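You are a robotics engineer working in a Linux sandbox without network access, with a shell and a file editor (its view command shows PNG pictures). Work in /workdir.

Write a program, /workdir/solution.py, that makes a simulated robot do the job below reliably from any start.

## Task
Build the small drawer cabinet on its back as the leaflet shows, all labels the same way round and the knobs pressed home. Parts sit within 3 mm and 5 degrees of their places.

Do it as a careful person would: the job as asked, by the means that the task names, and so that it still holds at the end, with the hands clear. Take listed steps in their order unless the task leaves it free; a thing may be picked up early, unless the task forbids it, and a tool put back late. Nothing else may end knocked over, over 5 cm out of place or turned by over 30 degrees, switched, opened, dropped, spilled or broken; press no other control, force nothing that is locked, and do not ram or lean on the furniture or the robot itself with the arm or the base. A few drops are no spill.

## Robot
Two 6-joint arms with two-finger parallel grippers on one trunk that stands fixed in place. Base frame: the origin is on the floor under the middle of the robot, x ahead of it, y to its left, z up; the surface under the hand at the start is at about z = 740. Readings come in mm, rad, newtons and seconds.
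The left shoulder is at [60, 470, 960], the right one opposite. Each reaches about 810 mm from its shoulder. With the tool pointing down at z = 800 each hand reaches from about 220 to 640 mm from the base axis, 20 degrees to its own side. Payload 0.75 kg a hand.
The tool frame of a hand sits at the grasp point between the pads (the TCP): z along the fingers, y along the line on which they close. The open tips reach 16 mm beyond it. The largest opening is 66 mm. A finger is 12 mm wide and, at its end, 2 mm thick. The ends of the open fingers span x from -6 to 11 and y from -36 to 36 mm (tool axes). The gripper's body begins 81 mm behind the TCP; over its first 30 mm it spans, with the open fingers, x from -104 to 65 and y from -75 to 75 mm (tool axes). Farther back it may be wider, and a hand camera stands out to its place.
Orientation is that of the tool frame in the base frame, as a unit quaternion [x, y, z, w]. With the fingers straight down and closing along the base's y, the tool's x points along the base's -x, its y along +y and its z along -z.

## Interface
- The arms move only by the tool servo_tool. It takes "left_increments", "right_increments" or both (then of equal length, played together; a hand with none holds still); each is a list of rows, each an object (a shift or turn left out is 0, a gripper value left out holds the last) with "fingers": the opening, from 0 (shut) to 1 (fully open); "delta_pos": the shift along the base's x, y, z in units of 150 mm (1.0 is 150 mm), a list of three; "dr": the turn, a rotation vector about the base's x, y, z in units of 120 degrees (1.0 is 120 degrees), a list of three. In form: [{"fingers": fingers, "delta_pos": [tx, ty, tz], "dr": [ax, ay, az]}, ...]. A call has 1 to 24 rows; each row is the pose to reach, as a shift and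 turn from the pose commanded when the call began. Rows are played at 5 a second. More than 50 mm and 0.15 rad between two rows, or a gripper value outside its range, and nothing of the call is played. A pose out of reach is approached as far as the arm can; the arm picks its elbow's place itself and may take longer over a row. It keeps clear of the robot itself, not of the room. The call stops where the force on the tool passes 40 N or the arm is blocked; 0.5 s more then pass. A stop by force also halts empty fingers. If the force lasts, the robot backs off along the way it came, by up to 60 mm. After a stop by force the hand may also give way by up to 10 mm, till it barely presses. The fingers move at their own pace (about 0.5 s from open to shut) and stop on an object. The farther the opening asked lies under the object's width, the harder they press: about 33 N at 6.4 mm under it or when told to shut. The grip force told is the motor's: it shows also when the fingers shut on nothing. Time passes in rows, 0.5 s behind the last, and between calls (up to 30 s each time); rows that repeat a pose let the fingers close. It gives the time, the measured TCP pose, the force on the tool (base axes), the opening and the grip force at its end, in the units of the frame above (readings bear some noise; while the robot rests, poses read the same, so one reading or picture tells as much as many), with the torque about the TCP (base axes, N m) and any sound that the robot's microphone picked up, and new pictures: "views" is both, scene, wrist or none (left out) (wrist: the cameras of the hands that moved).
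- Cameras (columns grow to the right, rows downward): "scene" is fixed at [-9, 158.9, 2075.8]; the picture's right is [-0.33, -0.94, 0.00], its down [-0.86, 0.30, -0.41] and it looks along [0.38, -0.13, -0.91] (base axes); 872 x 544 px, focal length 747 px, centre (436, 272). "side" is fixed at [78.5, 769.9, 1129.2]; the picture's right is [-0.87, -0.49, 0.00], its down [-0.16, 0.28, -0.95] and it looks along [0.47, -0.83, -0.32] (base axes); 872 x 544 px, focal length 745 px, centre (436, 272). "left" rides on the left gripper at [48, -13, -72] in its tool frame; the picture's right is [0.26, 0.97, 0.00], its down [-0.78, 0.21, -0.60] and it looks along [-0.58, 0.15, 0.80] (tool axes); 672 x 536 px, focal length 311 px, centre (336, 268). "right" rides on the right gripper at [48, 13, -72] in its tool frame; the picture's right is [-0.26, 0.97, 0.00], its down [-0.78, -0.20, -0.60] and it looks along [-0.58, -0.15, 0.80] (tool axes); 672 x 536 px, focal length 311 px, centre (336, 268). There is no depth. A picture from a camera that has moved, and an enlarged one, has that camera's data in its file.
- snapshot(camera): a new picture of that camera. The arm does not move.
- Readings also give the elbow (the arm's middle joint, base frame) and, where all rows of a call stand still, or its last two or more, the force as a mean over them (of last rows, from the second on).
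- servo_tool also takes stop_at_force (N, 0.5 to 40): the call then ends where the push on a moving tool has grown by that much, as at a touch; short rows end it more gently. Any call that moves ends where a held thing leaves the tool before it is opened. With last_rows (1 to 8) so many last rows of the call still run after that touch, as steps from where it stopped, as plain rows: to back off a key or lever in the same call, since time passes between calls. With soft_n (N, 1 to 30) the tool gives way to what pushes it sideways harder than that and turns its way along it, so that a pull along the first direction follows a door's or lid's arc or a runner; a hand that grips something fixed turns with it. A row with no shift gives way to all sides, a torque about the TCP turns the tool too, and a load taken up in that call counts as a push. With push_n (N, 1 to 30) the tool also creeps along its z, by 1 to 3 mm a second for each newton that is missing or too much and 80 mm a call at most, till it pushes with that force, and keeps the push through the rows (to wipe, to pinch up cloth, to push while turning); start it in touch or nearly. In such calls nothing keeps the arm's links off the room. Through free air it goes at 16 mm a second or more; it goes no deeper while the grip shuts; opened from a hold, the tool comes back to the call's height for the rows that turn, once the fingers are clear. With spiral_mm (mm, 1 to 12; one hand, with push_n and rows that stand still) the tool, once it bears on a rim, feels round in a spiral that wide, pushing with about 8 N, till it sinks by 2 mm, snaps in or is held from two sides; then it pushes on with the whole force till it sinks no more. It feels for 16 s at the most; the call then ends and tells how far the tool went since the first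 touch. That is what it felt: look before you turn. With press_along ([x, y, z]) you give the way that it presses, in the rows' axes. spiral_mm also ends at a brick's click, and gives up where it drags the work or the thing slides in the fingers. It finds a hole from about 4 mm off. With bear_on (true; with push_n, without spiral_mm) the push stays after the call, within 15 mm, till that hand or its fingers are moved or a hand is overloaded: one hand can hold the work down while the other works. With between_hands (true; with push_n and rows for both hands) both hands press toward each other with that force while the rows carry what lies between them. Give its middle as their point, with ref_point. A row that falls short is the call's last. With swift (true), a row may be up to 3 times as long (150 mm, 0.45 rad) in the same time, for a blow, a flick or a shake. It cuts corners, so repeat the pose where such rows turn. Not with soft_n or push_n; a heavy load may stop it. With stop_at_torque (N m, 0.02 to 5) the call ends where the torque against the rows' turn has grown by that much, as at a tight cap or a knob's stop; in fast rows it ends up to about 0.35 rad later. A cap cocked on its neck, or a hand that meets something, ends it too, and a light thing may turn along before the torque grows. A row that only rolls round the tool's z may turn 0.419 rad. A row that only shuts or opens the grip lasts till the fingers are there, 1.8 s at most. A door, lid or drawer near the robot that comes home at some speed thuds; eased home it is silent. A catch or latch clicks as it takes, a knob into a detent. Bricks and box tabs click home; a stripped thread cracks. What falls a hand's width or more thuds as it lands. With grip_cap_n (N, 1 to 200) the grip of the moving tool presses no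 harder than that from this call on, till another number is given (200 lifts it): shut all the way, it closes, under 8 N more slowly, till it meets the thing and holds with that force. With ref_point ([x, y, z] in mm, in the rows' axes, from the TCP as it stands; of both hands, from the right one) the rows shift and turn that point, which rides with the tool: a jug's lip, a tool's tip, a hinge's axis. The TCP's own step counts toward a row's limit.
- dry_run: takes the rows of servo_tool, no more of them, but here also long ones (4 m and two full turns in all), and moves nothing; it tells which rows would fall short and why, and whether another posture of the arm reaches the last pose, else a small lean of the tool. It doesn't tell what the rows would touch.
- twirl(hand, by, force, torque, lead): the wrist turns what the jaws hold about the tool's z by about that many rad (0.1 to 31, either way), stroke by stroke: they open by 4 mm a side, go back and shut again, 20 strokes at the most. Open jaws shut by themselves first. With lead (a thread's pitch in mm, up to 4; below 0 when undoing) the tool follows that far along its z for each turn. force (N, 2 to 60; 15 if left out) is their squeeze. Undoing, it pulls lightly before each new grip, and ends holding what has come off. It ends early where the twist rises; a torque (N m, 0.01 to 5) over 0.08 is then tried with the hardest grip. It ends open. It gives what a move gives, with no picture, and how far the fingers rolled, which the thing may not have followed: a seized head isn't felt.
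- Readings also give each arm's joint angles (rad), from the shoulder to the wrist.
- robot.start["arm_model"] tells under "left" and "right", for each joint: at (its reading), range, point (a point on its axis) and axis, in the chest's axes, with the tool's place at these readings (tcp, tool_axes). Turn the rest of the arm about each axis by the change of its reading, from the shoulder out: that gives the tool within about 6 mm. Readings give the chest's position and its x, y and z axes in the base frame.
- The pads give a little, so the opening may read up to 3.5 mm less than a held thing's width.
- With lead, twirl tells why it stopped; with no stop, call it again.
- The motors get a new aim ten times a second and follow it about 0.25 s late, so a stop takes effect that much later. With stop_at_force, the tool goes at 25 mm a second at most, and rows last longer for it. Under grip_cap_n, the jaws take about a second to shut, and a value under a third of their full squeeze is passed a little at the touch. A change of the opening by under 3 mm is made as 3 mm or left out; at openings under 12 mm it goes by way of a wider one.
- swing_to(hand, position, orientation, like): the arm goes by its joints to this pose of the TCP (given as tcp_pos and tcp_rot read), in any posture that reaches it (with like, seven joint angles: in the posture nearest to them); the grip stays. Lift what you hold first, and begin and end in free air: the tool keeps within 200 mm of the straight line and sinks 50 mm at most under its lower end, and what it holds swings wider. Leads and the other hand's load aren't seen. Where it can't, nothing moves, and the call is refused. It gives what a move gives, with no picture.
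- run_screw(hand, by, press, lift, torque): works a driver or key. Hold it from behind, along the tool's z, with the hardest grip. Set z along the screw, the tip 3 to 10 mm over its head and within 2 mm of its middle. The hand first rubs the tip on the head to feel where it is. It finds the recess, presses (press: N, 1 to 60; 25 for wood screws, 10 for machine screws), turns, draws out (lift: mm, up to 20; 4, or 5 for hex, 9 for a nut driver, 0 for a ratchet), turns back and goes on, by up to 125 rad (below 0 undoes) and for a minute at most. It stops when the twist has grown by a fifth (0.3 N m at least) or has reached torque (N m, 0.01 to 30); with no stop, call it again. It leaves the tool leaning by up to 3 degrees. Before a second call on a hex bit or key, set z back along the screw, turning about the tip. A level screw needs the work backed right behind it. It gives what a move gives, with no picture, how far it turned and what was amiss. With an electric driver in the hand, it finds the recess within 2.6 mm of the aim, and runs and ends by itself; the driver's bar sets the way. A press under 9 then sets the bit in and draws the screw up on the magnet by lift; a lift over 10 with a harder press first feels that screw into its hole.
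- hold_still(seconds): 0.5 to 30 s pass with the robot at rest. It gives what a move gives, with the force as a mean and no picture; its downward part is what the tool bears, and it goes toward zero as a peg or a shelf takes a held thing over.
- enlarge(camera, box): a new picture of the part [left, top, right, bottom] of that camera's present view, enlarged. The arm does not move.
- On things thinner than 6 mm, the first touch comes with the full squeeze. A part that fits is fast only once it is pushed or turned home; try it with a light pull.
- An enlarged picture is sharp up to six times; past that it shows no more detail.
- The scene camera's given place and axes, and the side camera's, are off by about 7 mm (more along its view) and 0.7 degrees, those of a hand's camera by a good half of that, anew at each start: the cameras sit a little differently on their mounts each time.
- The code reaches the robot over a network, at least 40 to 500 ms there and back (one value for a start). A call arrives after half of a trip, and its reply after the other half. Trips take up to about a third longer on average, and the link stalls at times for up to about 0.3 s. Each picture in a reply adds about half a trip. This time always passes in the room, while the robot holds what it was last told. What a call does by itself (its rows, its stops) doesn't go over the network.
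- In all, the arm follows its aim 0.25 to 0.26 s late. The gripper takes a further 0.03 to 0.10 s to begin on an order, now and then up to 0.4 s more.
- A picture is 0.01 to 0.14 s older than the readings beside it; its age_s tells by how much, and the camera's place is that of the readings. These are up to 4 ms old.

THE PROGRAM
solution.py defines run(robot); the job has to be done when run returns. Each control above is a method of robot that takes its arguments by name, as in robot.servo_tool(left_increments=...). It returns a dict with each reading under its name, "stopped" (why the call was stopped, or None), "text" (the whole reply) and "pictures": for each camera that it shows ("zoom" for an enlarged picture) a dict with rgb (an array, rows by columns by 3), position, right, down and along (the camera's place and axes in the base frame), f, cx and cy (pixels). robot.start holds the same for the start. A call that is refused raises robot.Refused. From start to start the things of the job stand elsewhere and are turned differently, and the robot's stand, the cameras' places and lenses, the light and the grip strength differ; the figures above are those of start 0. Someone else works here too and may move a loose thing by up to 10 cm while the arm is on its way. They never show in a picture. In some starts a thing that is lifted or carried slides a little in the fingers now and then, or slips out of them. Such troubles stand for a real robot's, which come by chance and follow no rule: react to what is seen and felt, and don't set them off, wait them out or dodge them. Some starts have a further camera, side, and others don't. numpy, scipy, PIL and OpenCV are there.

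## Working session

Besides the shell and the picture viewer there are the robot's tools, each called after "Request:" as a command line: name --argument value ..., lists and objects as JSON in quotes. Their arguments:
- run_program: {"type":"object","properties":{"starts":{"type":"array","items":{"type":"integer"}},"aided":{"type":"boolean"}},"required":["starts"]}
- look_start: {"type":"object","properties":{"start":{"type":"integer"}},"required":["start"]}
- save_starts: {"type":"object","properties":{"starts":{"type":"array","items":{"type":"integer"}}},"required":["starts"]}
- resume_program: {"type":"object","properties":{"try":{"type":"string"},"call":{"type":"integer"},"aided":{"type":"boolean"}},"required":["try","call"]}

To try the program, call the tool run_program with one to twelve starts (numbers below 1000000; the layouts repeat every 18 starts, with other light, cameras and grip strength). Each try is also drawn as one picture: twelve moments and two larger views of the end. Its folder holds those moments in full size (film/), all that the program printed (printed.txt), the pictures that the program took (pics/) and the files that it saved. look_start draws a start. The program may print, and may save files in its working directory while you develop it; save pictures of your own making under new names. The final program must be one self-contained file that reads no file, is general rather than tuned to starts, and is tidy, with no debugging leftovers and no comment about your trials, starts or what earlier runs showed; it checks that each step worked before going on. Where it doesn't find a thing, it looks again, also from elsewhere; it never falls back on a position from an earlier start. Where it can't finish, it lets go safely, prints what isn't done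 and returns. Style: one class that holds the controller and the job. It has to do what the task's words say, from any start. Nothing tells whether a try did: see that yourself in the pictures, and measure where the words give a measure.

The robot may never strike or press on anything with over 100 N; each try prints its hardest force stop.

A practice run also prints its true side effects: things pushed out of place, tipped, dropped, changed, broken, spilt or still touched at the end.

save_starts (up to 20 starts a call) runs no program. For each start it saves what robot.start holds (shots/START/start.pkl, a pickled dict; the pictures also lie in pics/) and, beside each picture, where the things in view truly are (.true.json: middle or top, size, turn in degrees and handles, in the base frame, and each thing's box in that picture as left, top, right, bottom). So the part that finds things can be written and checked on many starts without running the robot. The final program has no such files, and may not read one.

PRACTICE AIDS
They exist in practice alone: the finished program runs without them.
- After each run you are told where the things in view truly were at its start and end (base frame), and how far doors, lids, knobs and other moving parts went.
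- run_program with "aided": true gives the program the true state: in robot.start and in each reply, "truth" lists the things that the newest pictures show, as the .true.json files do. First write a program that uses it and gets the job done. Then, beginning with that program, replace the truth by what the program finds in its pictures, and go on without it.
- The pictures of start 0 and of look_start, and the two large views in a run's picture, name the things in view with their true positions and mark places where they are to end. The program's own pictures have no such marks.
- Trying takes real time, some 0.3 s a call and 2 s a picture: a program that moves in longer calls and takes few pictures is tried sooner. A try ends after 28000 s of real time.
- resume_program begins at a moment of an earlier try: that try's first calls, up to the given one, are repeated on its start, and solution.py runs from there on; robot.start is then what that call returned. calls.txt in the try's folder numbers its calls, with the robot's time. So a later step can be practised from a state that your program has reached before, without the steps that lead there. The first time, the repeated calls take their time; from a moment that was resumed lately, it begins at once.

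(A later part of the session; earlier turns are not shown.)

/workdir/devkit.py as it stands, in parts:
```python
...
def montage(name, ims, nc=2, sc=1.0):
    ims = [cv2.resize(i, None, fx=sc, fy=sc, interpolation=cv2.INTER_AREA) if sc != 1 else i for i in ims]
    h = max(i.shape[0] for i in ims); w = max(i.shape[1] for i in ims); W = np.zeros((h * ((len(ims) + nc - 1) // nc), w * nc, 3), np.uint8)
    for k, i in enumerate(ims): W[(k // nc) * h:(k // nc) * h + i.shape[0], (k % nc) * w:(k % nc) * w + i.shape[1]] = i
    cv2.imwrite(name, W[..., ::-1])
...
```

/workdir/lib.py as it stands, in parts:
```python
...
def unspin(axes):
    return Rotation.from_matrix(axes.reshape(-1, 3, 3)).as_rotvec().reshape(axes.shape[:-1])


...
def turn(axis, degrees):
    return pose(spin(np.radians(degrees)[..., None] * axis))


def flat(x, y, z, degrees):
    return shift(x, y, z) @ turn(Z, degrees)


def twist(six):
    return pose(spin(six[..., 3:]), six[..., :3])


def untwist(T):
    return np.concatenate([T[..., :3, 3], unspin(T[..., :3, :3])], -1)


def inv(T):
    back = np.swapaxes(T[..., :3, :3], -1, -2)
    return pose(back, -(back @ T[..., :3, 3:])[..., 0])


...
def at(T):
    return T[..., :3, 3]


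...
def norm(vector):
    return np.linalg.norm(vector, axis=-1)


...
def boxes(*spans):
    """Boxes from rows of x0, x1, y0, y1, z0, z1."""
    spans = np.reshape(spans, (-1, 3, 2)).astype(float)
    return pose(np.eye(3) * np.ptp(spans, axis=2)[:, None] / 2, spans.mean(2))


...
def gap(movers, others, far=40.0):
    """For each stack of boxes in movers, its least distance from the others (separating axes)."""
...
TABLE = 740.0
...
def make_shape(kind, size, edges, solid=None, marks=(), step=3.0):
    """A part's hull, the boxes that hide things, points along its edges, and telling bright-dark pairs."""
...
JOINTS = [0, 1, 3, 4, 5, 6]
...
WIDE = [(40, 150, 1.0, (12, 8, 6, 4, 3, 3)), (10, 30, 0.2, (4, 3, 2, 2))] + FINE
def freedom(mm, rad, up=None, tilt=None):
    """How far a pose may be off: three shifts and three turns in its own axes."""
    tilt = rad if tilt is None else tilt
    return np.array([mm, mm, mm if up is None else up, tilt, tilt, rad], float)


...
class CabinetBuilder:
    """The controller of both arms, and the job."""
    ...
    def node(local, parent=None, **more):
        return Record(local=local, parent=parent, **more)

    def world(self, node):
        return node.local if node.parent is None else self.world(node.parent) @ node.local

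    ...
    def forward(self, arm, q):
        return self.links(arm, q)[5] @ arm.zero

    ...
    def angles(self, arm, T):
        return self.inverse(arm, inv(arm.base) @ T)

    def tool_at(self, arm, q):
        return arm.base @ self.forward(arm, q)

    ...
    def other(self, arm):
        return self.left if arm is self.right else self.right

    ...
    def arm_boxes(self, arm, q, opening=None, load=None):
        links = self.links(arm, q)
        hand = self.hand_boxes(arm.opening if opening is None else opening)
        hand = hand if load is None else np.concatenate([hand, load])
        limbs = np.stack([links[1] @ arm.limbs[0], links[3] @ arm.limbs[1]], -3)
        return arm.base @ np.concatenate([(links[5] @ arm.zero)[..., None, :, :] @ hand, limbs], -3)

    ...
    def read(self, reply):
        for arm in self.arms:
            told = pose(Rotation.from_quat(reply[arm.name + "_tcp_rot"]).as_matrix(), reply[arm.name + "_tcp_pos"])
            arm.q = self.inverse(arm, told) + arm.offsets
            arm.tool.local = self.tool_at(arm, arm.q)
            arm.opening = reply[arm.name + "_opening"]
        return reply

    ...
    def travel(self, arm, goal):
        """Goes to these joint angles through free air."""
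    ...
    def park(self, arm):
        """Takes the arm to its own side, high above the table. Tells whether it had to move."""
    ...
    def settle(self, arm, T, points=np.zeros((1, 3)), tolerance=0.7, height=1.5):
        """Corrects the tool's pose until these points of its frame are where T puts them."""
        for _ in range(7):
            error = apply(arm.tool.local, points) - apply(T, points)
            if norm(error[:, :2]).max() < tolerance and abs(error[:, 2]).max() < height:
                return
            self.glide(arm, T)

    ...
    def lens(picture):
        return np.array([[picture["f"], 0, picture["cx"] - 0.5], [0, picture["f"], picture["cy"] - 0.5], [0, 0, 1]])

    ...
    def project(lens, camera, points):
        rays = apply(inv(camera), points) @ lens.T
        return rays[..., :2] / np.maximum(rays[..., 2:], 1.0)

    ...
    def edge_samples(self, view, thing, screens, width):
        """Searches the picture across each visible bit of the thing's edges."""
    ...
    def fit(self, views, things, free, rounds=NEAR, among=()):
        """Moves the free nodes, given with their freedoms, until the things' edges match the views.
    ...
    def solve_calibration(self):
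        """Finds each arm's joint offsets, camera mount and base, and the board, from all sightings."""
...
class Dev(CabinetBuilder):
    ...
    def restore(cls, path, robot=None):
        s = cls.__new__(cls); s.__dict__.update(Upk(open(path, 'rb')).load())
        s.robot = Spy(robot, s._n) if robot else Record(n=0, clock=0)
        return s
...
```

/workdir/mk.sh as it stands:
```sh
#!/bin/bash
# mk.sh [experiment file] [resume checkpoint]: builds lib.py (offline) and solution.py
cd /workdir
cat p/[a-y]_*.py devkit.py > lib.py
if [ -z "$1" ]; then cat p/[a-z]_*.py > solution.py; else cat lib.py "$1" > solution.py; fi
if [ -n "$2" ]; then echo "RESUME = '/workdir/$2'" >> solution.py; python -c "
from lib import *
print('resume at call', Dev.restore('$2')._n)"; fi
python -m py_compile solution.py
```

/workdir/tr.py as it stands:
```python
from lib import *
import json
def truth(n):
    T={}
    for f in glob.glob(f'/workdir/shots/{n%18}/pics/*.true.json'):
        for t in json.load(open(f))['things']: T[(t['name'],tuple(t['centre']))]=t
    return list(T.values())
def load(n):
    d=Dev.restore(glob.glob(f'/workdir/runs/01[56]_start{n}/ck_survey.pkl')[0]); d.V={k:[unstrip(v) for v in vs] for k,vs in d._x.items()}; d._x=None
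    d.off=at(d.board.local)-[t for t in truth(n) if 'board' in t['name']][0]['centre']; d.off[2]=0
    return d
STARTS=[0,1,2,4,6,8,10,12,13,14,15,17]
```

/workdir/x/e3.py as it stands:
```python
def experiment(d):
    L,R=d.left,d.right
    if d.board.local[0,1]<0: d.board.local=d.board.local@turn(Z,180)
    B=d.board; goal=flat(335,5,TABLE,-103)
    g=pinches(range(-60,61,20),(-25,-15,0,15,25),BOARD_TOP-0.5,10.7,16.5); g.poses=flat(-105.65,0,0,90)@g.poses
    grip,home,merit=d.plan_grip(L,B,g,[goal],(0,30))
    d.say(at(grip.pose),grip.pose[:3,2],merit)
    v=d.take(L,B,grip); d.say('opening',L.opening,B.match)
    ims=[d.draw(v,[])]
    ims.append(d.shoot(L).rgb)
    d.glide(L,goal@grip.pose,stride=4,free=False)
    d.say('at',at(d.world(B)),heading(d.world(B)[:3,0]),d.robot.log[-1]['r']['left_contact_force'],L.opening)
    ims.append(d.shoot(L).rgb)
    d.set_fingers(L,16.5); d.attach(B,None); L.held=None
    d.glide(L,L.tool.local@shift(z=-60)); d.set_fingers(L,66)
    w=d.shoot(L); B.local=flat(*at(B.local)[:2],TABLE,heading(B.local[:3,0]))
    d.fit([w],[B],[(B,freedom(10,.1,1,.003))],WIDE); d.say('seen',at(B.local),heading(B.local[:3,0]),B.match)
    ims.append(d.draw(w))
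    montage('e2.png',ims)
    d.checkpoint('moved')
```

View /workdir/runs/018_start3/film.png

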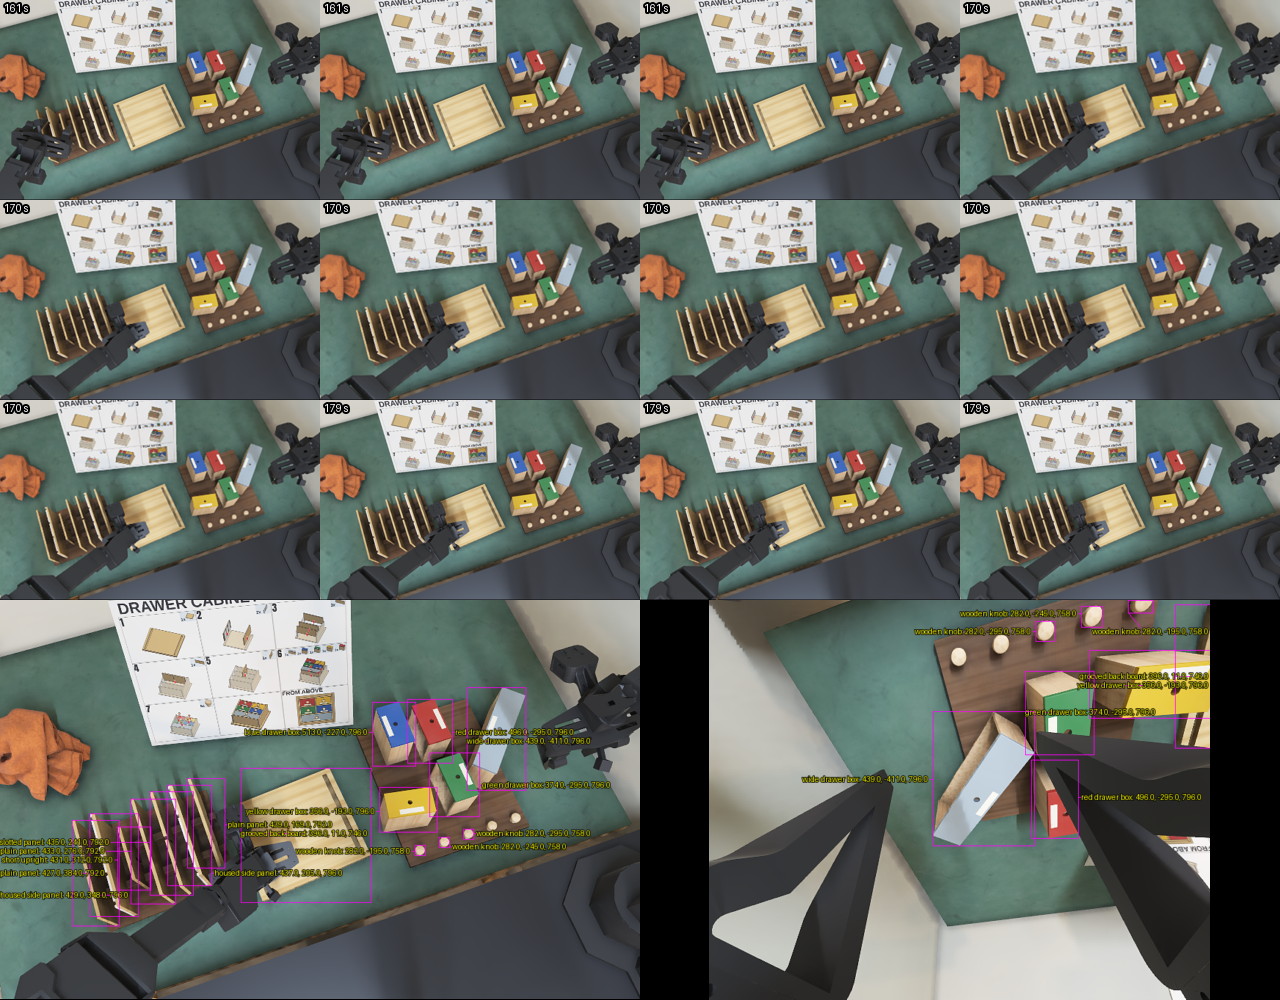

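```bash
cd /workdir && OMP_NUM_THREADS=1 python -c "
from lib import *
d=Dev.restore('runs/018_start3/ck_fail.pkl'); L=d.left
A=d.arm_boxes(L,L.q)
for t in d.things:
    g=gap(A[:,None],d.world(t)@t.shape.hull)
    if g.min()<30: print(t.name,g.round(1))
print(L.offsets*1e3, untwist(inv(L.told_mount)@L.mount), untwist(L.base))
print(at(L.tool.local))
"; ls runs/018_start3/pics; cat runs/018_start3/calls.txt | tail -3 | cut -c1-300
```

```text
board [ 1.6  6.8 12.1 18.7 26.9 38.2  1.9  7.2 12.4 19.  27.3 38.6 40.  40.  40.  40.  40.  40.  40.  40. ]
rack [23.5 20.4 16.8 11.9 12.7 26.6 40.  40.  40.  40.  40.  40.  40.  40.  40.  40.  40.  40.  40.  40. ]
plain panel [36.5 33.5 30.  25.1 20.2 14.2 40.  40.  40.  40.  40.  40.   6.2 29.2 27.9 31.8 40.  40.  40.  40. ]
side [40.  40.  40.  40.  40.  40.  40.  40.  40.  40.  40.  40.   8.5 23.2 40.  40.  40.  40.  40.  40. ]
[ -5.1  -16.68   7.56  28.49  -9.52 -48.01] [-0.89 -1.31 -6.63 -0.   -0.   -0.  ] [-9.44  2.29  0.6   0.    0.01  0.  ]
[346.14 106.83 771.11]
077_left.json
077_left.png
081_left.json
081_left.png
65 176.3 s servo_tool
66 177.3 s servo_tool
67 178.6 s servo_tool
```

```bash
cd /workdir && cat > t/tips.py <<'EOF'
import sys; sys.path.insert(0,'/workdir')
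from tr import *
ims=[]
for n in STARTS[:6]:
    d=load(n); d.solve_calibration()
    for arm in d.arms:
        V=[v for v in d.V['cal'] if abs(at(d.tool_at(arm,v.told+arm.offsets)@arm.mount)-at(v.local)).max()<15]
        mx=np.percentile([v.rgb for v in V],80,axis=0).astype(np.uint8)
        P=d.project(arm.lens,arm.mount,np.array([(x,s*y,16) for x in (-3,8) for s in (-1,1) for y in (33,35)]))
        for s in (0,1):
            c=d.project(arm.lens,arm.told_mount,np.array([(2,(2*s-1)*34,12)]))[0].astype(int)
            im=cv2.resize(mx[c[1]-35:c[1]+35,c[0]-35:c[0]+35],None,fx=4,fy=4,interpolation=cv2.INTER_CUBIC)
            im=(255*(im/255.)**0.6).astype(np.uint8)
            for p in P: cv2.circle(im,tuple(((p-c+35+.5)*4).astype(int).tolist()),2,(255,0,0),-1)
            ims.append(im)
        print(n,arm.name,len(V),untwist(inv(arm.told_mount)@arm.mount)*[1,1,1,1e3,1e3,1e3],arm.lens[0,0])
montage('v/a.png',ims,4)
EOF
./mk.sh x/e3.py; OMP_NUM_THREADS=1 python t/tips.py
```

```text
0 left 8 [ 3.93 -1.8  -5.33 -2.58  3.55  1.89] 310.6
0 right 8 [ 4.61  0.7   8.92 -5.1   3.99  2.22] 310.6
1 left 8 [-0.21  3.02  2.98 -6.42  2.16  2.27] 310.6
1 right 8 [  3.34   0.62 -17.37   4.87  -1.26  -2.52] 310.6
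2 left 8 [ 1.06  2.61  4.78 -0.25  1.34  1.37] 310.6
2 right 8 [ 0.55  1.67  2.94 -7.63  2.72  1.95] 310.6
4 left 9 [ 2.36 -2.24  3.43  1.    2.53  0.72] 310.6
4 right 8 [ 0.58  0.22 -1.26 -1.6   2.7   2.71] 310.6
6 left 9 [ 3.43 -0.37  0.7  -1.41 -1.86 -2.73] 310.6
6 right 9 [ 2.55  4.54  1.12 -2.3   0.75  0.26] 310.6
8 left 8 [-5.33  0.64 -2.26 -1.55  2.95  2.11] 310.6
8 right 9 [  1.73  -1.94  -7.98  -2.4  -10.49  -6.41] 310.6
```

View /workdir/v/a.png

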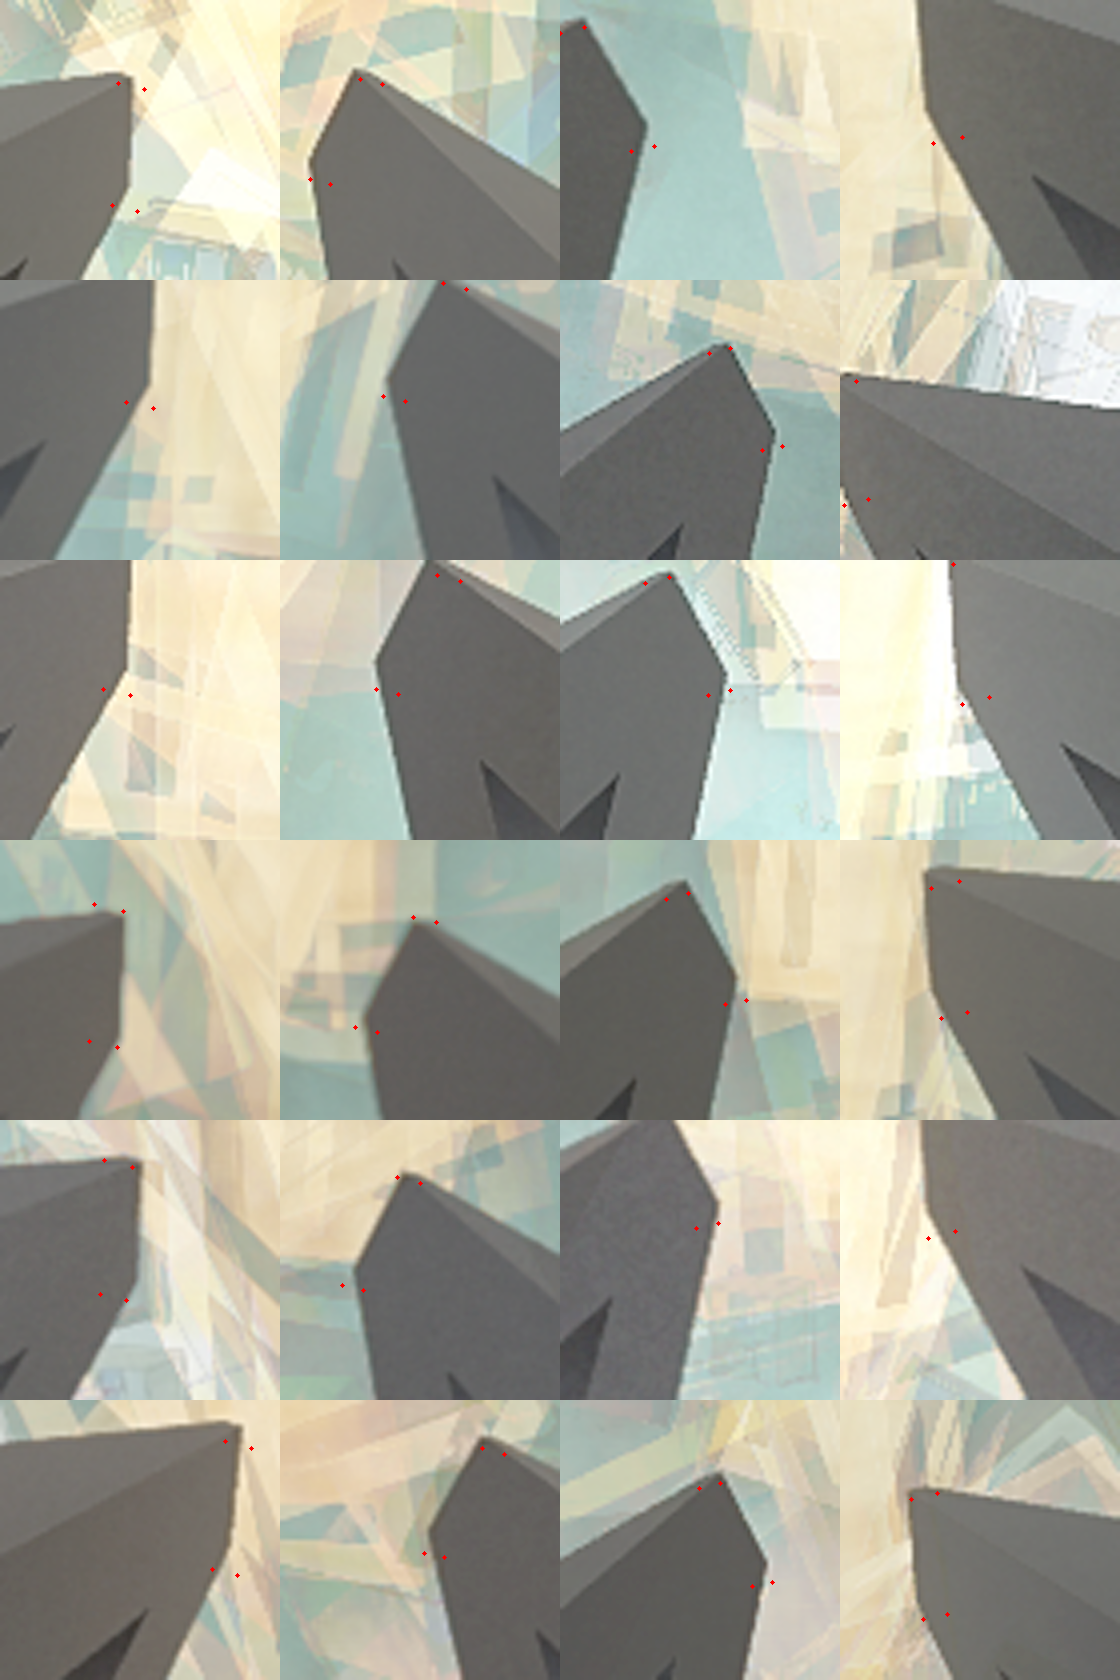

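```bash
cd /workdir && cat > t/tips2.py <<'EOF'
import sys; sys.path.insert(0,'/workdir')
from tr import *
S=[]
for n in STARTS:
    d=load(n); d.solve_calibration()
    for arm in d.arms:
        V=[v for v in d.V['cal'] if abs(at(d.tool_at(arm,v.told+arm.offsets)@arm.mount)-at(v.local)).max()<15]
        mx=np.percentile([v.rgb.mean(2) for v in V],80,axis=0).astype(np.float32)
        big=cv2.resize(mx,None,fx=4,fy=4,interpolation=cv2.INTER_CUBIC)
        lo=cv2.erode(big,np.ones((25,25))); hi=cv2.dilate(big,np.ones((25,25)))
        m=((big<(lo+hi)/2)&(hi-lo>45)&(lo<80)).astype(np.uint8)
        e=(m>0)&(cv2.dilate((big>=(lo+hi)/2).astype(np.uint8),np.ones((3,3)))>0)
        v,u=np.nonzero(e); P=np.c_[u,v]/4-0.375
        out=[]
        for s in (-1,1):
            c=d.project(arm.lens,arm.mount,np.array([(1.5,s*33,16)]))[0]
            out.append(P[norm(P-c)<45][::6])
        S.append((n,arm.name,arm.lens,arm.mount,arm.told_mount,out))
pickle.dump(S,open('t/tips.pkl','wb'))
def model(p,s):
    a=np.array([p[0],33+p[1],16+p[8]]); a2=np.array([p[2],33+p[3],-10]); b=np.array([p[4],33+p[1],16+p[8]]); b1=np.array([p[4],33+p[5],16+p[8]]); b2=np.array([p[6],33+p[7],-10])
    return np.array([a2,a,b,b1,b2])*(1,s,1)
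def res(x,rep=False):
    p=x[:9]; out=[p[1]/0.3,p[8]/0.3] if FIX else [p[1]/3,p[8]/3]; out=[np.array(out)]
    for k,(n,nm,K,M,M0,pts) in enumerate(S):
        e=x[9+6*k:15+6*k]; out.append(e/[1.2,1.2,3,.002,.002,.002])
        for s,P in zip((-1,1),pts):
            q=CabinetBuilder.project(K,M@twist(e),model(p,s)); A,B=q[:-1],q[1:]
            t=np.clip(((P[:,None]-A)*(B-A)).sum(2)/((B-A)**2).sum(1),0,1)
            D=norm(P[:,None]-A-t[...,None]*(B-A)).min(1)
            out.append(np.sqrt(np.log1p((D/0.7)**2)+1e-9)*0.7)
            if rep and k<4: print(np.percentile(D,[50,80]))
    return np.concatenate(out)
x=np.r_[6.5,0,14,2,-3.5,2,-13,14,0,np.zeros(6*len(S))]
for FIX in (0,1):
    x=least_squares(res,x,x_scale=np.r_[np.ones(9),np.tile([1,1,1,.002,.002,.002],len(S))],max_nfev=40).x
    print(x[:9]); res(x,True); E=x[9:].reshape(-1,6); print(E.mean(0),E.std(0))
T=np.array([untwist(inv(M0)@M@twist(e)) for (n,nm,K,M,M0,pts),e in zip(S,E)])*[1,1,1,1e3,1e3,1e3]; print(T.mean(0),T.std(0)); print(np.c_[E[:,:3],T[:,:3]])
EOF
OMP_NUM_THREADS=1 timeout 550 python t/tips2.py
```

```text
[  8.33   0.38  11.6   20.16  -1.94   0.26 -11.67   2.92   1.5 ]
[0.3  3.67]
[0.17 3.64]
[0.19 1.19]
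[0.3  2.14]
[0.2  0.36]
[0.3  0.81]
[0.27 3.79]
[2.89 3.87]
[ 0.28  0.04  0.15  0.   -0.    0.  ] [0.91 1.16 2.21 0.   0.   0.  ]
[  8.94  -0.09  12.03  18.71  -1.19  -0.21 -10.44   2.32   0.1 ]
[0.3  3.67]
[0.17 3.64]
[0.19 1.19]
[0.3  2.14]
[0.2  0.36]
[0.3  0.81]
[0.27 3.79]
[2.89 3.87]
[ 0.27  0.12  0.06  0.   -0.    0.  ] [0.97 1.14 2.2  0.   0.   0.  ]
[ 0.58  0.51 -1.47  0.26  1.56  1.99] [2.81 2.41 5.19 4.92 3.9  3.99]
[[  0.75   0.38   0.4    4.68  -1.43  -4.94]
 [  0.11   0.66  -0.39   4.71   1.35   8.53]
 [  0.5    0.16   0.12   0.29   3.18   3.1 ]
 [  0.05   0.11   0.06   3.39   0.73 -17.32]
 [  0.63   0.82  -0.57   1.69   3.43   4.21]
 [ -0.04   0.26  -0.66   0.51   1.92   2.28]
 [  0.05  -0.71  -0.31   2.41  -2.96   3.11]
 [  0.36   0.82  -0.71   0.94   1.04  -1.97]
 [ -0.45   0.1   -0.53   2.99  -0.27   0.17]
 [ -0.44   0.43  -0.82   2.1    4.97   0.29]
 [  0.57   0.75   0.91  -4.76   1.39  -1.35]
 [  0.1    0.38  -0.81   1.83  -1.56  -8.79]
 [  4.26  -5.11  10.26   0.51  -4.58   1.66]
 [ -0.25   0.36  -0.69   0.49   0.96  -2.41]
 [ -0.42   0.52  -1.14  -2.65  -4.01   1.39]
 [ -0.09   0.25  -0.54   2.52  -0.36  -5.65]
 [  0.95  -0.17  -1.14  -5.64   2.94   0.08]
 [ -0.87   0.06   0.9    1.28   1.87  -2.78]
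 [ -0.13   0.5   -1.51  -5.17   0.86  -8.39]
 [ -0.09   0.18  -0.33   2.49  -1.74   0.61]
 [ -0.29   0.68  -0.14  -0.85   0.56   0.2 ]
 [  0.1    0.54  -0.82   1.94   4.43  -6.88]
 [  1.45   0.79  -0.07   0.95   0.85  -2.26]
 [ -0.27   0.12  -0.1   -2.67  -1.42   1.71]]
```

```bash
cd /workdir && cat > t/tips3.py <<'EOF'
import sys; sys.path.insert(0,'/workdir')
from tr import *
from scipy.sparse import lil_matrix
S=pickle.load(open('t/tips.pkl','rb'))
def model(p,s):
    a=np.array([p[0],33+p[1],16+p[8]]); a1=a+(0,p[5],0); a2=np.array([p[2],33+p[3],-10]); b=np.array([p[4],33+p[1],16+p[8]]); b2=np.array([p[6],33+p[7],-10])
    return np.array([a2,a1,a,b,b2])*(1,s,1)
def dist(p,K,M,P,s):
    q=CabinetBuilder.project(K,M,model(p,s)); A,B=q[:-1],q[1:]; u=(B-A)/norm(B-A)[:,None]
    t=np.clip(((P[:,None]-A)*(B-A)).sum(2)/((B-A)**2).sum(1),0,1)
    k=norm(P[:,None]-A-t[...,None]*(B-A)).argmin(1); r=P-A[k]
    return r[:,0]*u[k,1]-r[:,1]*u[k,0]
def res(x):
    p=x[:9]; out=[np.array([p[1],p[8]])/(0.2 if FIX else 3)]
    for k,(n,nm,K,M,M0,pts) in enumerate(S):
        e=x[9+6*k:15+6*k]; out.append(e/[1.2,1.2,3,.002,.002,.002]*(0.3 if (n,nm)==(10,'left') else 1))
        for s,P in zip((-1,1),pts): out.append(dist(p,K,M@twist(e),P,s))
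    return np.concatenate(out)
x=np.r_[8.5,0,20,14,-1.5,1.5,-10.5,2.3,0,np.zeros(6*len(S))]
for FIX,fs in ((0,3),(0,.5),(1,.5)):
    x=least_squares(res,x,x_scale=np.r_[np.ones(9),np.tile([1,1,1,.002,.002,.002],len(S))],max_nfev=25,loss='cauchy' if fs<1 else 'soft_l1',f_scale=fs).x
    print(x[:9],np.percentile(abs(res(x)),[50,80,95])); E=x[9:].reshape(-1,6); print(np.median(E,0),E.std(0))
print(E[:,:3].T)
ims=[]
for k in (0,1,3,10,12,15):
    n,nm,K,M,M0,pts=S[k]
    for s,P in zip((-1,1),pts):
        im=np.zeros((400,400,3),np.uint8); q=CabinetBuilder.project(K,M@twist(E[k]),model(x[:9],s)); c=q[2]-(50,40)
        cv2.polylines(im,[((q-c)*4).astype(np.int32)],False,(255,0,0))
        for p in P: cv2.circle(im,tuple(((p-c)*4).astype(int).tolist()),1,(255,255,255),-1)
        ims.append(im)
montage('v/a.png',ims,4,0.8)
EOF
OMP_NUM_THREADS=1 timeout 550 python t/tips3.py
```

```text
[  8.78  -0.15   1.73  46.03  -1.39   1.32 -11.4    3.27   0.3 ] [0.59 2.05 3.84]
[ 0.02  0.02 -0.17 -0.   -0.    0.  ] [1.13 1.06 2.23 0.   0.   0.  ]
[  8.78  -0.15   1.73  46.03  -1.39   1.32 -11.4    3.27   0.3 ] [0.59 2.05 3.84]
[ 0.02  0.02 -0.17 -0.   -0.    0.  ] [1.13 1.06 2.23 0.   0.   0.  ]
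[  8.78  -0.15   1.73  46.03  -1.39   1.32 -11.4    3.27   0.3 ] [0.59 2.05 3.84]
[ 0.02  0.02 -0.17 -0.   -0.    0.  ] [1.13 1.06 2.23 0.   0.   0.  ]
[[ 1.12  0.16  0.56 -0.7   0.71 -0.01  0.04  0.47 -0.43 -0.41  0.79  0.15  4.74 -0.67 -0.42 -0.01  1.36 -0.68 -0.15 -0.05 -1.09  0.31  1.43 -0.26]
 [-0.12  0.4  -0.15 -0.72  0.22 -0.39 -0.95  0.55 -0.11  0.05  0.58 -0.01 -4.88  0.22  0.11 -0.12  0.74 -0.23  0.29 -0.2   0.08  0.41  0.52 -0.18]
 [ 1.63 -0.16  0.25  2.49  0.6   1.29 -0.2  -0.8  -0.42 -0.47  1.22 -0.45 10.2  -0.18 -0.99 -0.51 -0.33  0.5  -1.45 -0.17 -0.81 -1.09 -0.06  0.01]]
```

View /workdir/v/a.png

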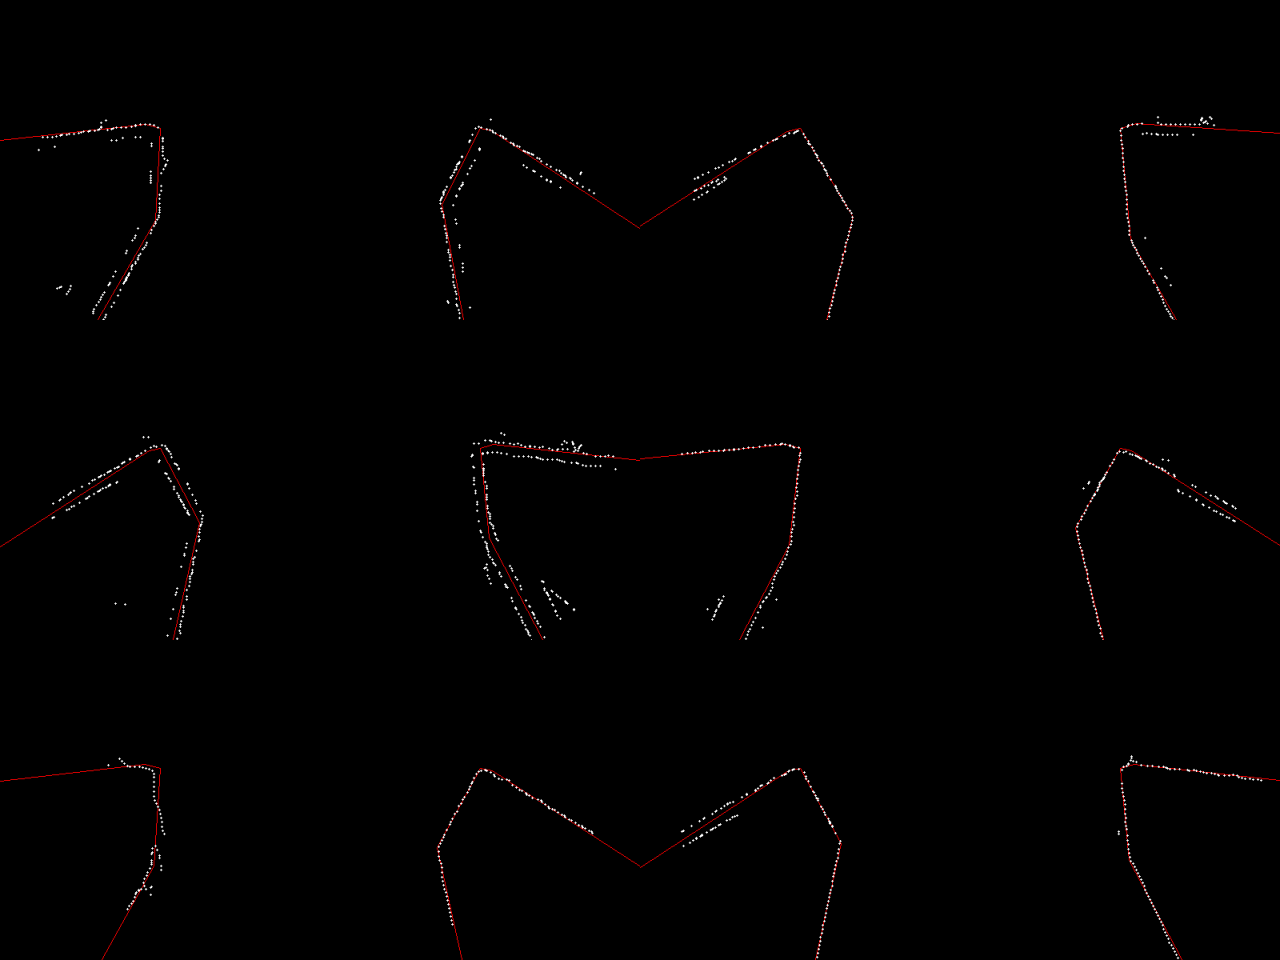

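```bash
cd /workdir && cat > t/tips4.py <<'EOF'
import sys; sys.path.insert(0,'/workdir')
from tr import *
def corners(p,s):
    a=np.array([p[0],33+p[1],16+p[7]]); a1=a+(0,p[4],0); a2=np.array([p[8],33+p[2],0]); b=np.array([p[3],33+p[1],16+p[7]]); b2=np.array([p[5],33+p[6],0])
    return np.array([a2,a1,a,b,b2])*(1,s,1)
def shape(p):
    E=[]
    for s in (-1,1):
        c=corners(p,s); E+=[(c[0],c[1],X),(c[2],c[3],-s*Y),(c[3],c[4],-s*Y)]
    sh=make_shape('tips',(1,1,1),E,step=1.0); sh.E=E; return sh
S=[]
if os.path.exists('t/tipsv.pkl'): S=pickle.load(open('t/tipsv.pkl','rb'))
else:
  for n in STARTS:
    d=load(n); d.solve_calibration()
    for arm in d.arms:
        V=[v for v in d.V['cal'] if abs(at(d.tool_at(arm,v.told+arm.offsets)@arm.mount)-at(v.local)).max()<15]
        S.append((n,arm.name,arm.lens,arm.mount,np.percentile([v.rgb for v in V],80,axis=0).astype(np.uint8)))
  pickle.dump(S,open('t/tipsv.pkl','wb'))
d=load(0); d.things=[]
p=np.array([8.8,0,10,-1.4,1.3,-7.5,2,0,12.])
for it in range(3):
    sh=shape(p); obs=[]; E0=[]
    for n,nm,K,M,rgb in S:
        v=d.node(M,rgb=rgb,lens=K,zoom=1,smooth=cv2.GaussianBlur(rgb.astype(np.float32),(0,0),.7),screens=np.zeros((0,4,4)))
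        t=d.node(np.eye(4),shape=sh); d.fit([v],[t],[(v,freedom(2,.002,4))],WIDE)
        e=d.edge_samples(v,t,sh.solid,3); ok=(e.weight[:,3]>0.3)&(abs(e.place[:,3])<2.5)
        px=d.project(K,v.local,e.points); al=d.project(K,v.local,e.points+.1*sh.along[e.index])-px; al/=norm(al)[:,None]
        seg=np.concatenate([[k]*max(1,int(norm(np.array(b)-a))) for k,(a,b,_) in enumerate(sh.E)])[e.index]
        obs.append(((px+e.place[:,3:4]*al[:,::-1]*(1,-1))[ok],seg[ok])); E0.append(untwist(inv(M)@v.local))
    def res(x):
        p=x[:9]; out=[np.array([p[1]/.15,p[7]/.15,(p[8]-12)/3])]; E=np.array([(a,b) for a,b,_ in shape_edges(p)])
        for k,((n,nm,K,M,rgb),(P,seg)) in enumerate(zip(S,obs)):
            e=x[9+6*k:15+6*k]; out.append(e/[.8,.8,1.5,.002,.002,.002]*(0.1 if (n,nm)==(10,'left') else 1))
            q=d.project(K,M@twist(e),E.reshape(-1,3)).reshape(-1,2,2)[seg]; u=q[:,1]-q[:,0]; u/=norm(u)[:,None]; r=P-q[:,0]
            out.append((r[:,0]*u[:,1]-r[:,1]*u[:,0]))
        return np.concatenate(out)
    def shape_edges(p): return [e for s in (-1,1) for c in [corners(p,s)] for e in [(c[0],c[1],X),(c[2],c[3],0),(c[3],c[4],0)]]
    x=least_squares(res,np.r_[p,np.ravel(E0)],method='lm',max_nfev=1500).x; p=x[:9]; E=x[9:].reshape(-1,6)
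    print(p,np.percentile(abs(res(x)),[50,80,95]),np.median(E,0),min(len(o[0]) for o in obs))
print(E[:,:3].T); print(corners(p,1))
EOF
OMP_NUM_THREADS=1 timeout 550 python t/tips4.py
```

```text
[ 8.24 -0.22  9.82 -1.25  3.26 -7.19  1.46  0.11 11.56] [0.11 0.23 0.42] [ 0.02  0.09 -0.35 -0.   -0.    0.  ] 54
[ 8.26 -0.22  9.84 -1.22  3.24 -7.17  1.44  0.11 11.55] [0.1  0.21 0.41] [ 0.02  0.1  -0.35 -0.   -0.    0.  ] 53
[ 8.26 -0.22  9.84 -1.21  3.24 -7.16  1.44  0.11 11.54] [0.1  0.21 0.41] [ 0.02  0.1  -0.35 -0.   -0.    0.  ] 52
[[ 0.75  0.1   0.45  0.01  0.64 -0.08  0.08  0.28 -0.39 -0.42  0.62  0.04  4.7  -0.31 -0.34 -0.15  0.9  -0.21 -0.07 -0.16 -0.22  0.02  1.45 -0.3 ]
 [ 0.05  0.56  0.1  -0.09  0.59  0.11 -1.04  0.54 -0.2   0.31  0.45  0.07 -2.87  0.07  0.21 -0.02 -0.31  0.44  0.22 -0.09  0.34  0.24  0.51 -0.15]
 [ 0.6  -0.24  0.31  0.12 -0.42 -0.62 -0.06 -0.43 -0.24 -0.61  1.16 -0.49 -0.84 -0.44 -0.89 -0.29 -0.89 -1.02 -1.26 -0.14  0.22 -0.52  0.15  0.15]]
[[11.54 42.84  0.  ]
 [ 8.26 36.01 16.11]
 [ 8.26 32.78 16.11]
 [-1.21 32.78 16.11]
 [-7.16 34.44  0.  ]]
```

```bash
cd /workdir
cat > x/fr.py <<'EOF'
def experiment(d):
    rng=np.random.default_rng(1); rows=[]
    d.unexplored=boxes((900,1000,-900,900,TABLE,TABLE+125))
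    for arm,s in ((d.left,1),(d.right,-1)):
        d.park(d.other(arm))
        for T in (flat(420,s*200,900,0)@turn(Y,180), flat(400,s*-30,900,-s*60)@turn(Y,155), flat(330,s*300,900,0)@turn(Y,180)):
            q0=d.angles(arm,T); d.travel(arm,q0); base=arm.sent.copy(); off=np.zeros(6)
            for k in range(22):
                new=rng.uniform(-1,1,6)*np.array([12,30,22,16,16,16])*1e-3
                path=[base+off+(new-off)*f for f in (.33,.67,1)]+[base+new]*(2 if k%2 else 0)
                o=d.forward(arm,arm.sent); P=d.forward(arm,np.array(path))
                inc=[dict(delta_pos=((at(p)-at(o))/150).tolist(),dr=(unspin(p[:3,:3]@o[:3,:3].T)/np.radians(120)).tolist()) for p in P]
                r=d.read(d.robot.servo_tool(**{arm.name+'_increments':inc})); arm.sent=base+new; off=new
                rows.append((arm.name,k,arm.sent.copy(),arm.q.copy(),np.array(r[arm.name+'_joint angles'])[JOINTS],r['clock']))
            arm.aim=arm.q
    pickle.dump(rows,open('fr.pkl','wb'))
EOF
./mk.sh x/fr.py
```

```text
(no output)
```

Request:
run_program --starts '[3,7,11]'

```text
start 3: the program ran to its end; ended at 208 s after 142 calls; force stops 0; side effects: none; picture: runs/019_start3/film.png
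truly, at the start (base frame, mm): grooved back board middle [396.0, 12.0, 746.0], turned -86.0 degrees; housed side panel middle [429.0, 348.0, 796.0], turned 3.0 degrees; housed side panel middle [437.0, 205.0, 796.0], turned 3.0 degrees; slotted panel middle [435.0, 241.0, 792.0], turned 3.0 degrees; short upright middle [431.0, 312.0, 792.0], turned 3.0 degrees; plain panel middle [427.0, 384.0, 792.0], turned 3.0 degrees; plain panel middle [433.0, 276.0, 792.0], turned 3.0 degrees; plain panel middle [439.0, 169.0, 792.0], turned 3.0 degrees; red drawer box middle [496.0, -295.0, 796.0], turned 0.0 degrees; yellow drawer box middle [356.0, -193.0, 796.0], turned -100.0 degrees; green drawer box middle [374.0, -295.0, 796.0], turned 0.0 degrees; blue drawer box middle [513.0, -227.0, 796.0], turned 179.0 degrees; wide drawer box middle [439.0, -411.0, 796.0], turned 137.0 degrees; wooden knob middle [282.0, -195.0, 758.0], turned 90.0 degrees; wooden knob middle [282.0, -245.0, 758.0], turned 90.0 degrees; wooden knob middle [282.0, -295.0, 758.0], turned 90.0 degrees
truly, at the end (base frame, mm): grooved back board middle [396.0, 12.0, 746.0], turned -86.0 degrees; housed side panel middle [429.0, 348.0, 796.0], turned 3.0 degrees; housed side panel middle [437.0, 205.0, 796.0], turned 3.0 degrees; slotted panel middle [435.0, 241.0, 792.0], turned 3.0 degrees; short upright middle [431.0, 312.0, 792.0], turned 3.0 degrees; plain panel middle [427.0, 384.0, 792.0], turned 3.0 degrees; plain panel middle [433.0, 276.0, 792.0], turned 3.0 degrees; plain panel middle [439.0, 169.0, 792.0], turned 3.0 degrees; red drawer box middle [496.0, -295.0, 796.0], turned 0.0 degrees; yellow drawer box middle [356.0, -193.0, 796.0], turned -100.0 degrees; green drawer box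 middle [374.0, -295.0, 796.0], turned 0.0 degrees; blue drawer box middle [513.0, -227.0, 796.0], turned 179.0 degrees; wide drawer box middle [439.0, -411.0, 796.0], turned 137.0 degrees; wooden knob middle [282.0, -195.0, 758.0], turned 90.0 degrees; wooden knob middle [282.0, -245.0, 758.0], turned 90.0 degrees; wooden knob middle [282.0, -295.0, 758.0], turned 90.0 degrees

start 7: the program ran to its end; ended at 220 s after 142 calls; force stops 0; side effects: none; picture: runs/019_start7/film.png
truly, at the start (base frame, mm): grooved back board middle [472.0, 8.0, 746.0], turned -91.0 degrees; housed side panel middle [502.0, 344.0, 796.0], turned -6.0 degrees; housed side panel middle [486.0, 201.0, 796.0], turned -6.0 degrees; slotted panel middle [490.0, 237.0, 792.0], turned -6.0 degrees; short upright middle [498.0, 308.0, 792.0], turned -6.0 degrees; plain panel middle [506.0, 380.0, 792.0], turned -6.0 degrees; plain panel middle [494.0, 273.0, 792.0], turned -6.0 degrees; plain panel middle [482.0, 165.0, 792.0], turned -6.0 degrees; red drawer box middle [578.0, -304.0, 796.0], turned 16.0 degrees; yellow drawer box middle [405.0, -208.0, 796.0], turned -104.0 degrees; green drawer box middle [395.0, -354.0, 796.0], turned -80.0 degrees; blue drawer box middle [546.0, -210.0, 796.0], turned 0.0 degrees; wide drawer box middle [540.0, -399.0, 796.0], turned -16.0 degrees; wooden knob middle [332.0, -195.0, 758.0], turned 90.0 degrees; wooden knob middle [326.0, -72.0, 748.0], turned -141.0 degrees; wooden knob middle [332.0, -295.0, 758.0], turned 90.0 degrees
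truly, at the end (base frame, mm): grooved back board middle [472.0, 8.0, 746.0], turned -91.0 degrees; housed side panel middle [502.0, 344.0, 796.0], turned -6.0 degrees; housed side panel middle [486.0, 201.0, 796.0], turned -6.0 degrees; slotted panel middle [490.0, 237.0, 792.0], turned -6.0 degrees; short upright middle [498.0, 308.0, 792.0], turned -6.0 degrees; plain panel middle [506.0, 380.0, 792.0], turned -6.0 degrees; plain panel middle [494.0, 273.0, 792.0], turned -6.0 degrees; plain panel middle [482.0, 165.0, 792.0], turned -6.0 degrees; red drawer box middle [578.0, -304.0, 796.0], turned 16.0 degrees; yellow drawer box middle [405.0, -208.0, 796.0], turned -104.0 degrees; green drawer box middle [395.0, -354.0, 796.0], turned -80.0 degrees; blue drawer box middle [546.0, -210.0, 796.0], turned 0.0 degrees; wide drawer box middle [540.0, -399.0, 796.0], turned -16.0 degrees; wooden knob middle [332.0, -195.0, 758.0], turned 90.0 degrees; wooden knob middle [326.0, -72.0, 748.0], turned -141.0 degrees; wooden knob middle [332.0, -295.0, 758.0], turned 90.0 degrees

start 11: the program ran to its end; ended at 247 s after 142 calls; force stops 0; side effects: none; picture: runs/019_start11/film.png
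truly, at the start (base frame, mm): grooved back board middle [509.0, 6.0, 746.0], turned -84.0 degrees; housed side panel middle [514.0, 347.0, 796.0], turned 1.0 degrees; housed side panel middle [517.0, 203.0, 796.0], turned 1.0 degrees; slotted panel middle [516.0, 239.0, 792.0], turned 1.0 degrees; short upright middle [514.0, 311.0, 792.0], turned 1.0 degrees; plain panel middle [513.0, 383.0, 792.0], turned 1.0 degrees; plain panel middle [515.0, 275.0, 792.0], turned 1.0 degrees; plain panel middle [517.0, 168.0, 792.0], turned 1.0 degrees; red drawer box middle [593.0, -309.0, 796.0], turned -6.0 degrees; yellow drawer box middle [481.0, -212.0, 796.0], turned 174.0 degrees; green drawer box middle [472.0, -296.0, 796.0], turned -6.0 degrees; blue drawer box middle [602.0, -224.0, 796.0], turned -6.0 degrees; wide drawer box middle [524.0, -387.0, 796.0], turned -6.0 degrees; wooden knob middle [391.0, -187.0, 758.0], turned 84.0 degrees; wooden knob middle [386.0, -237.0, 758.0], turned 84.0 degrees; wooden knob middle [380.0, -287.0, 758.0], turned 84.0 degrees
truly, at the end (base frame, mm): grooved back board middle [509.0, 6.0, 746.0], turned -84.0 degrees; housed side panel middle [514.0, 347.0, 796.0], turned 1.0 degrees; housed side panel middle [517.0, 203.0, 796.0], turned 1.0 degrees; slotted panel middle [516.0, 239.0, 792.0], turned 1.0 degrees; short upright middle [514.0, 311.0, 792.0], turned 1.0 degrees; plain panel middle [513.0, 383.0, 792.0], turned 1.0 degrees; plain panel middle [515.0, 275.0, 792.0], turned 1.0 degrees; plain panel middle [517.0, 168.0, 792.0], turned 1.0 degrees; red drawer box middle [593.0, -309.0, 796.0], turned -6.0 degrees; yellow drawer box middle [481.0, -212.0, 796.0], turned 174.0 degrees; green drawer box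 middle [472.0, -296.0, 796.0], turned -6.0 degrees; blue drawer box middle [602.0, -224.0, 796.0], turned -6.0 degrees; wide drawer box middle [524.0, -387.0, 796.0], turned -6.0 degrees; wooden knob middle [391.0, -187.0, 758.0], turned 84.0 degrees; wooden knob middle [386.0, -237.0, 758.0], turned 84.0 degrees; wooden knob middle [380.0, -287.0, 758.0], turned 84.0 degrees
```

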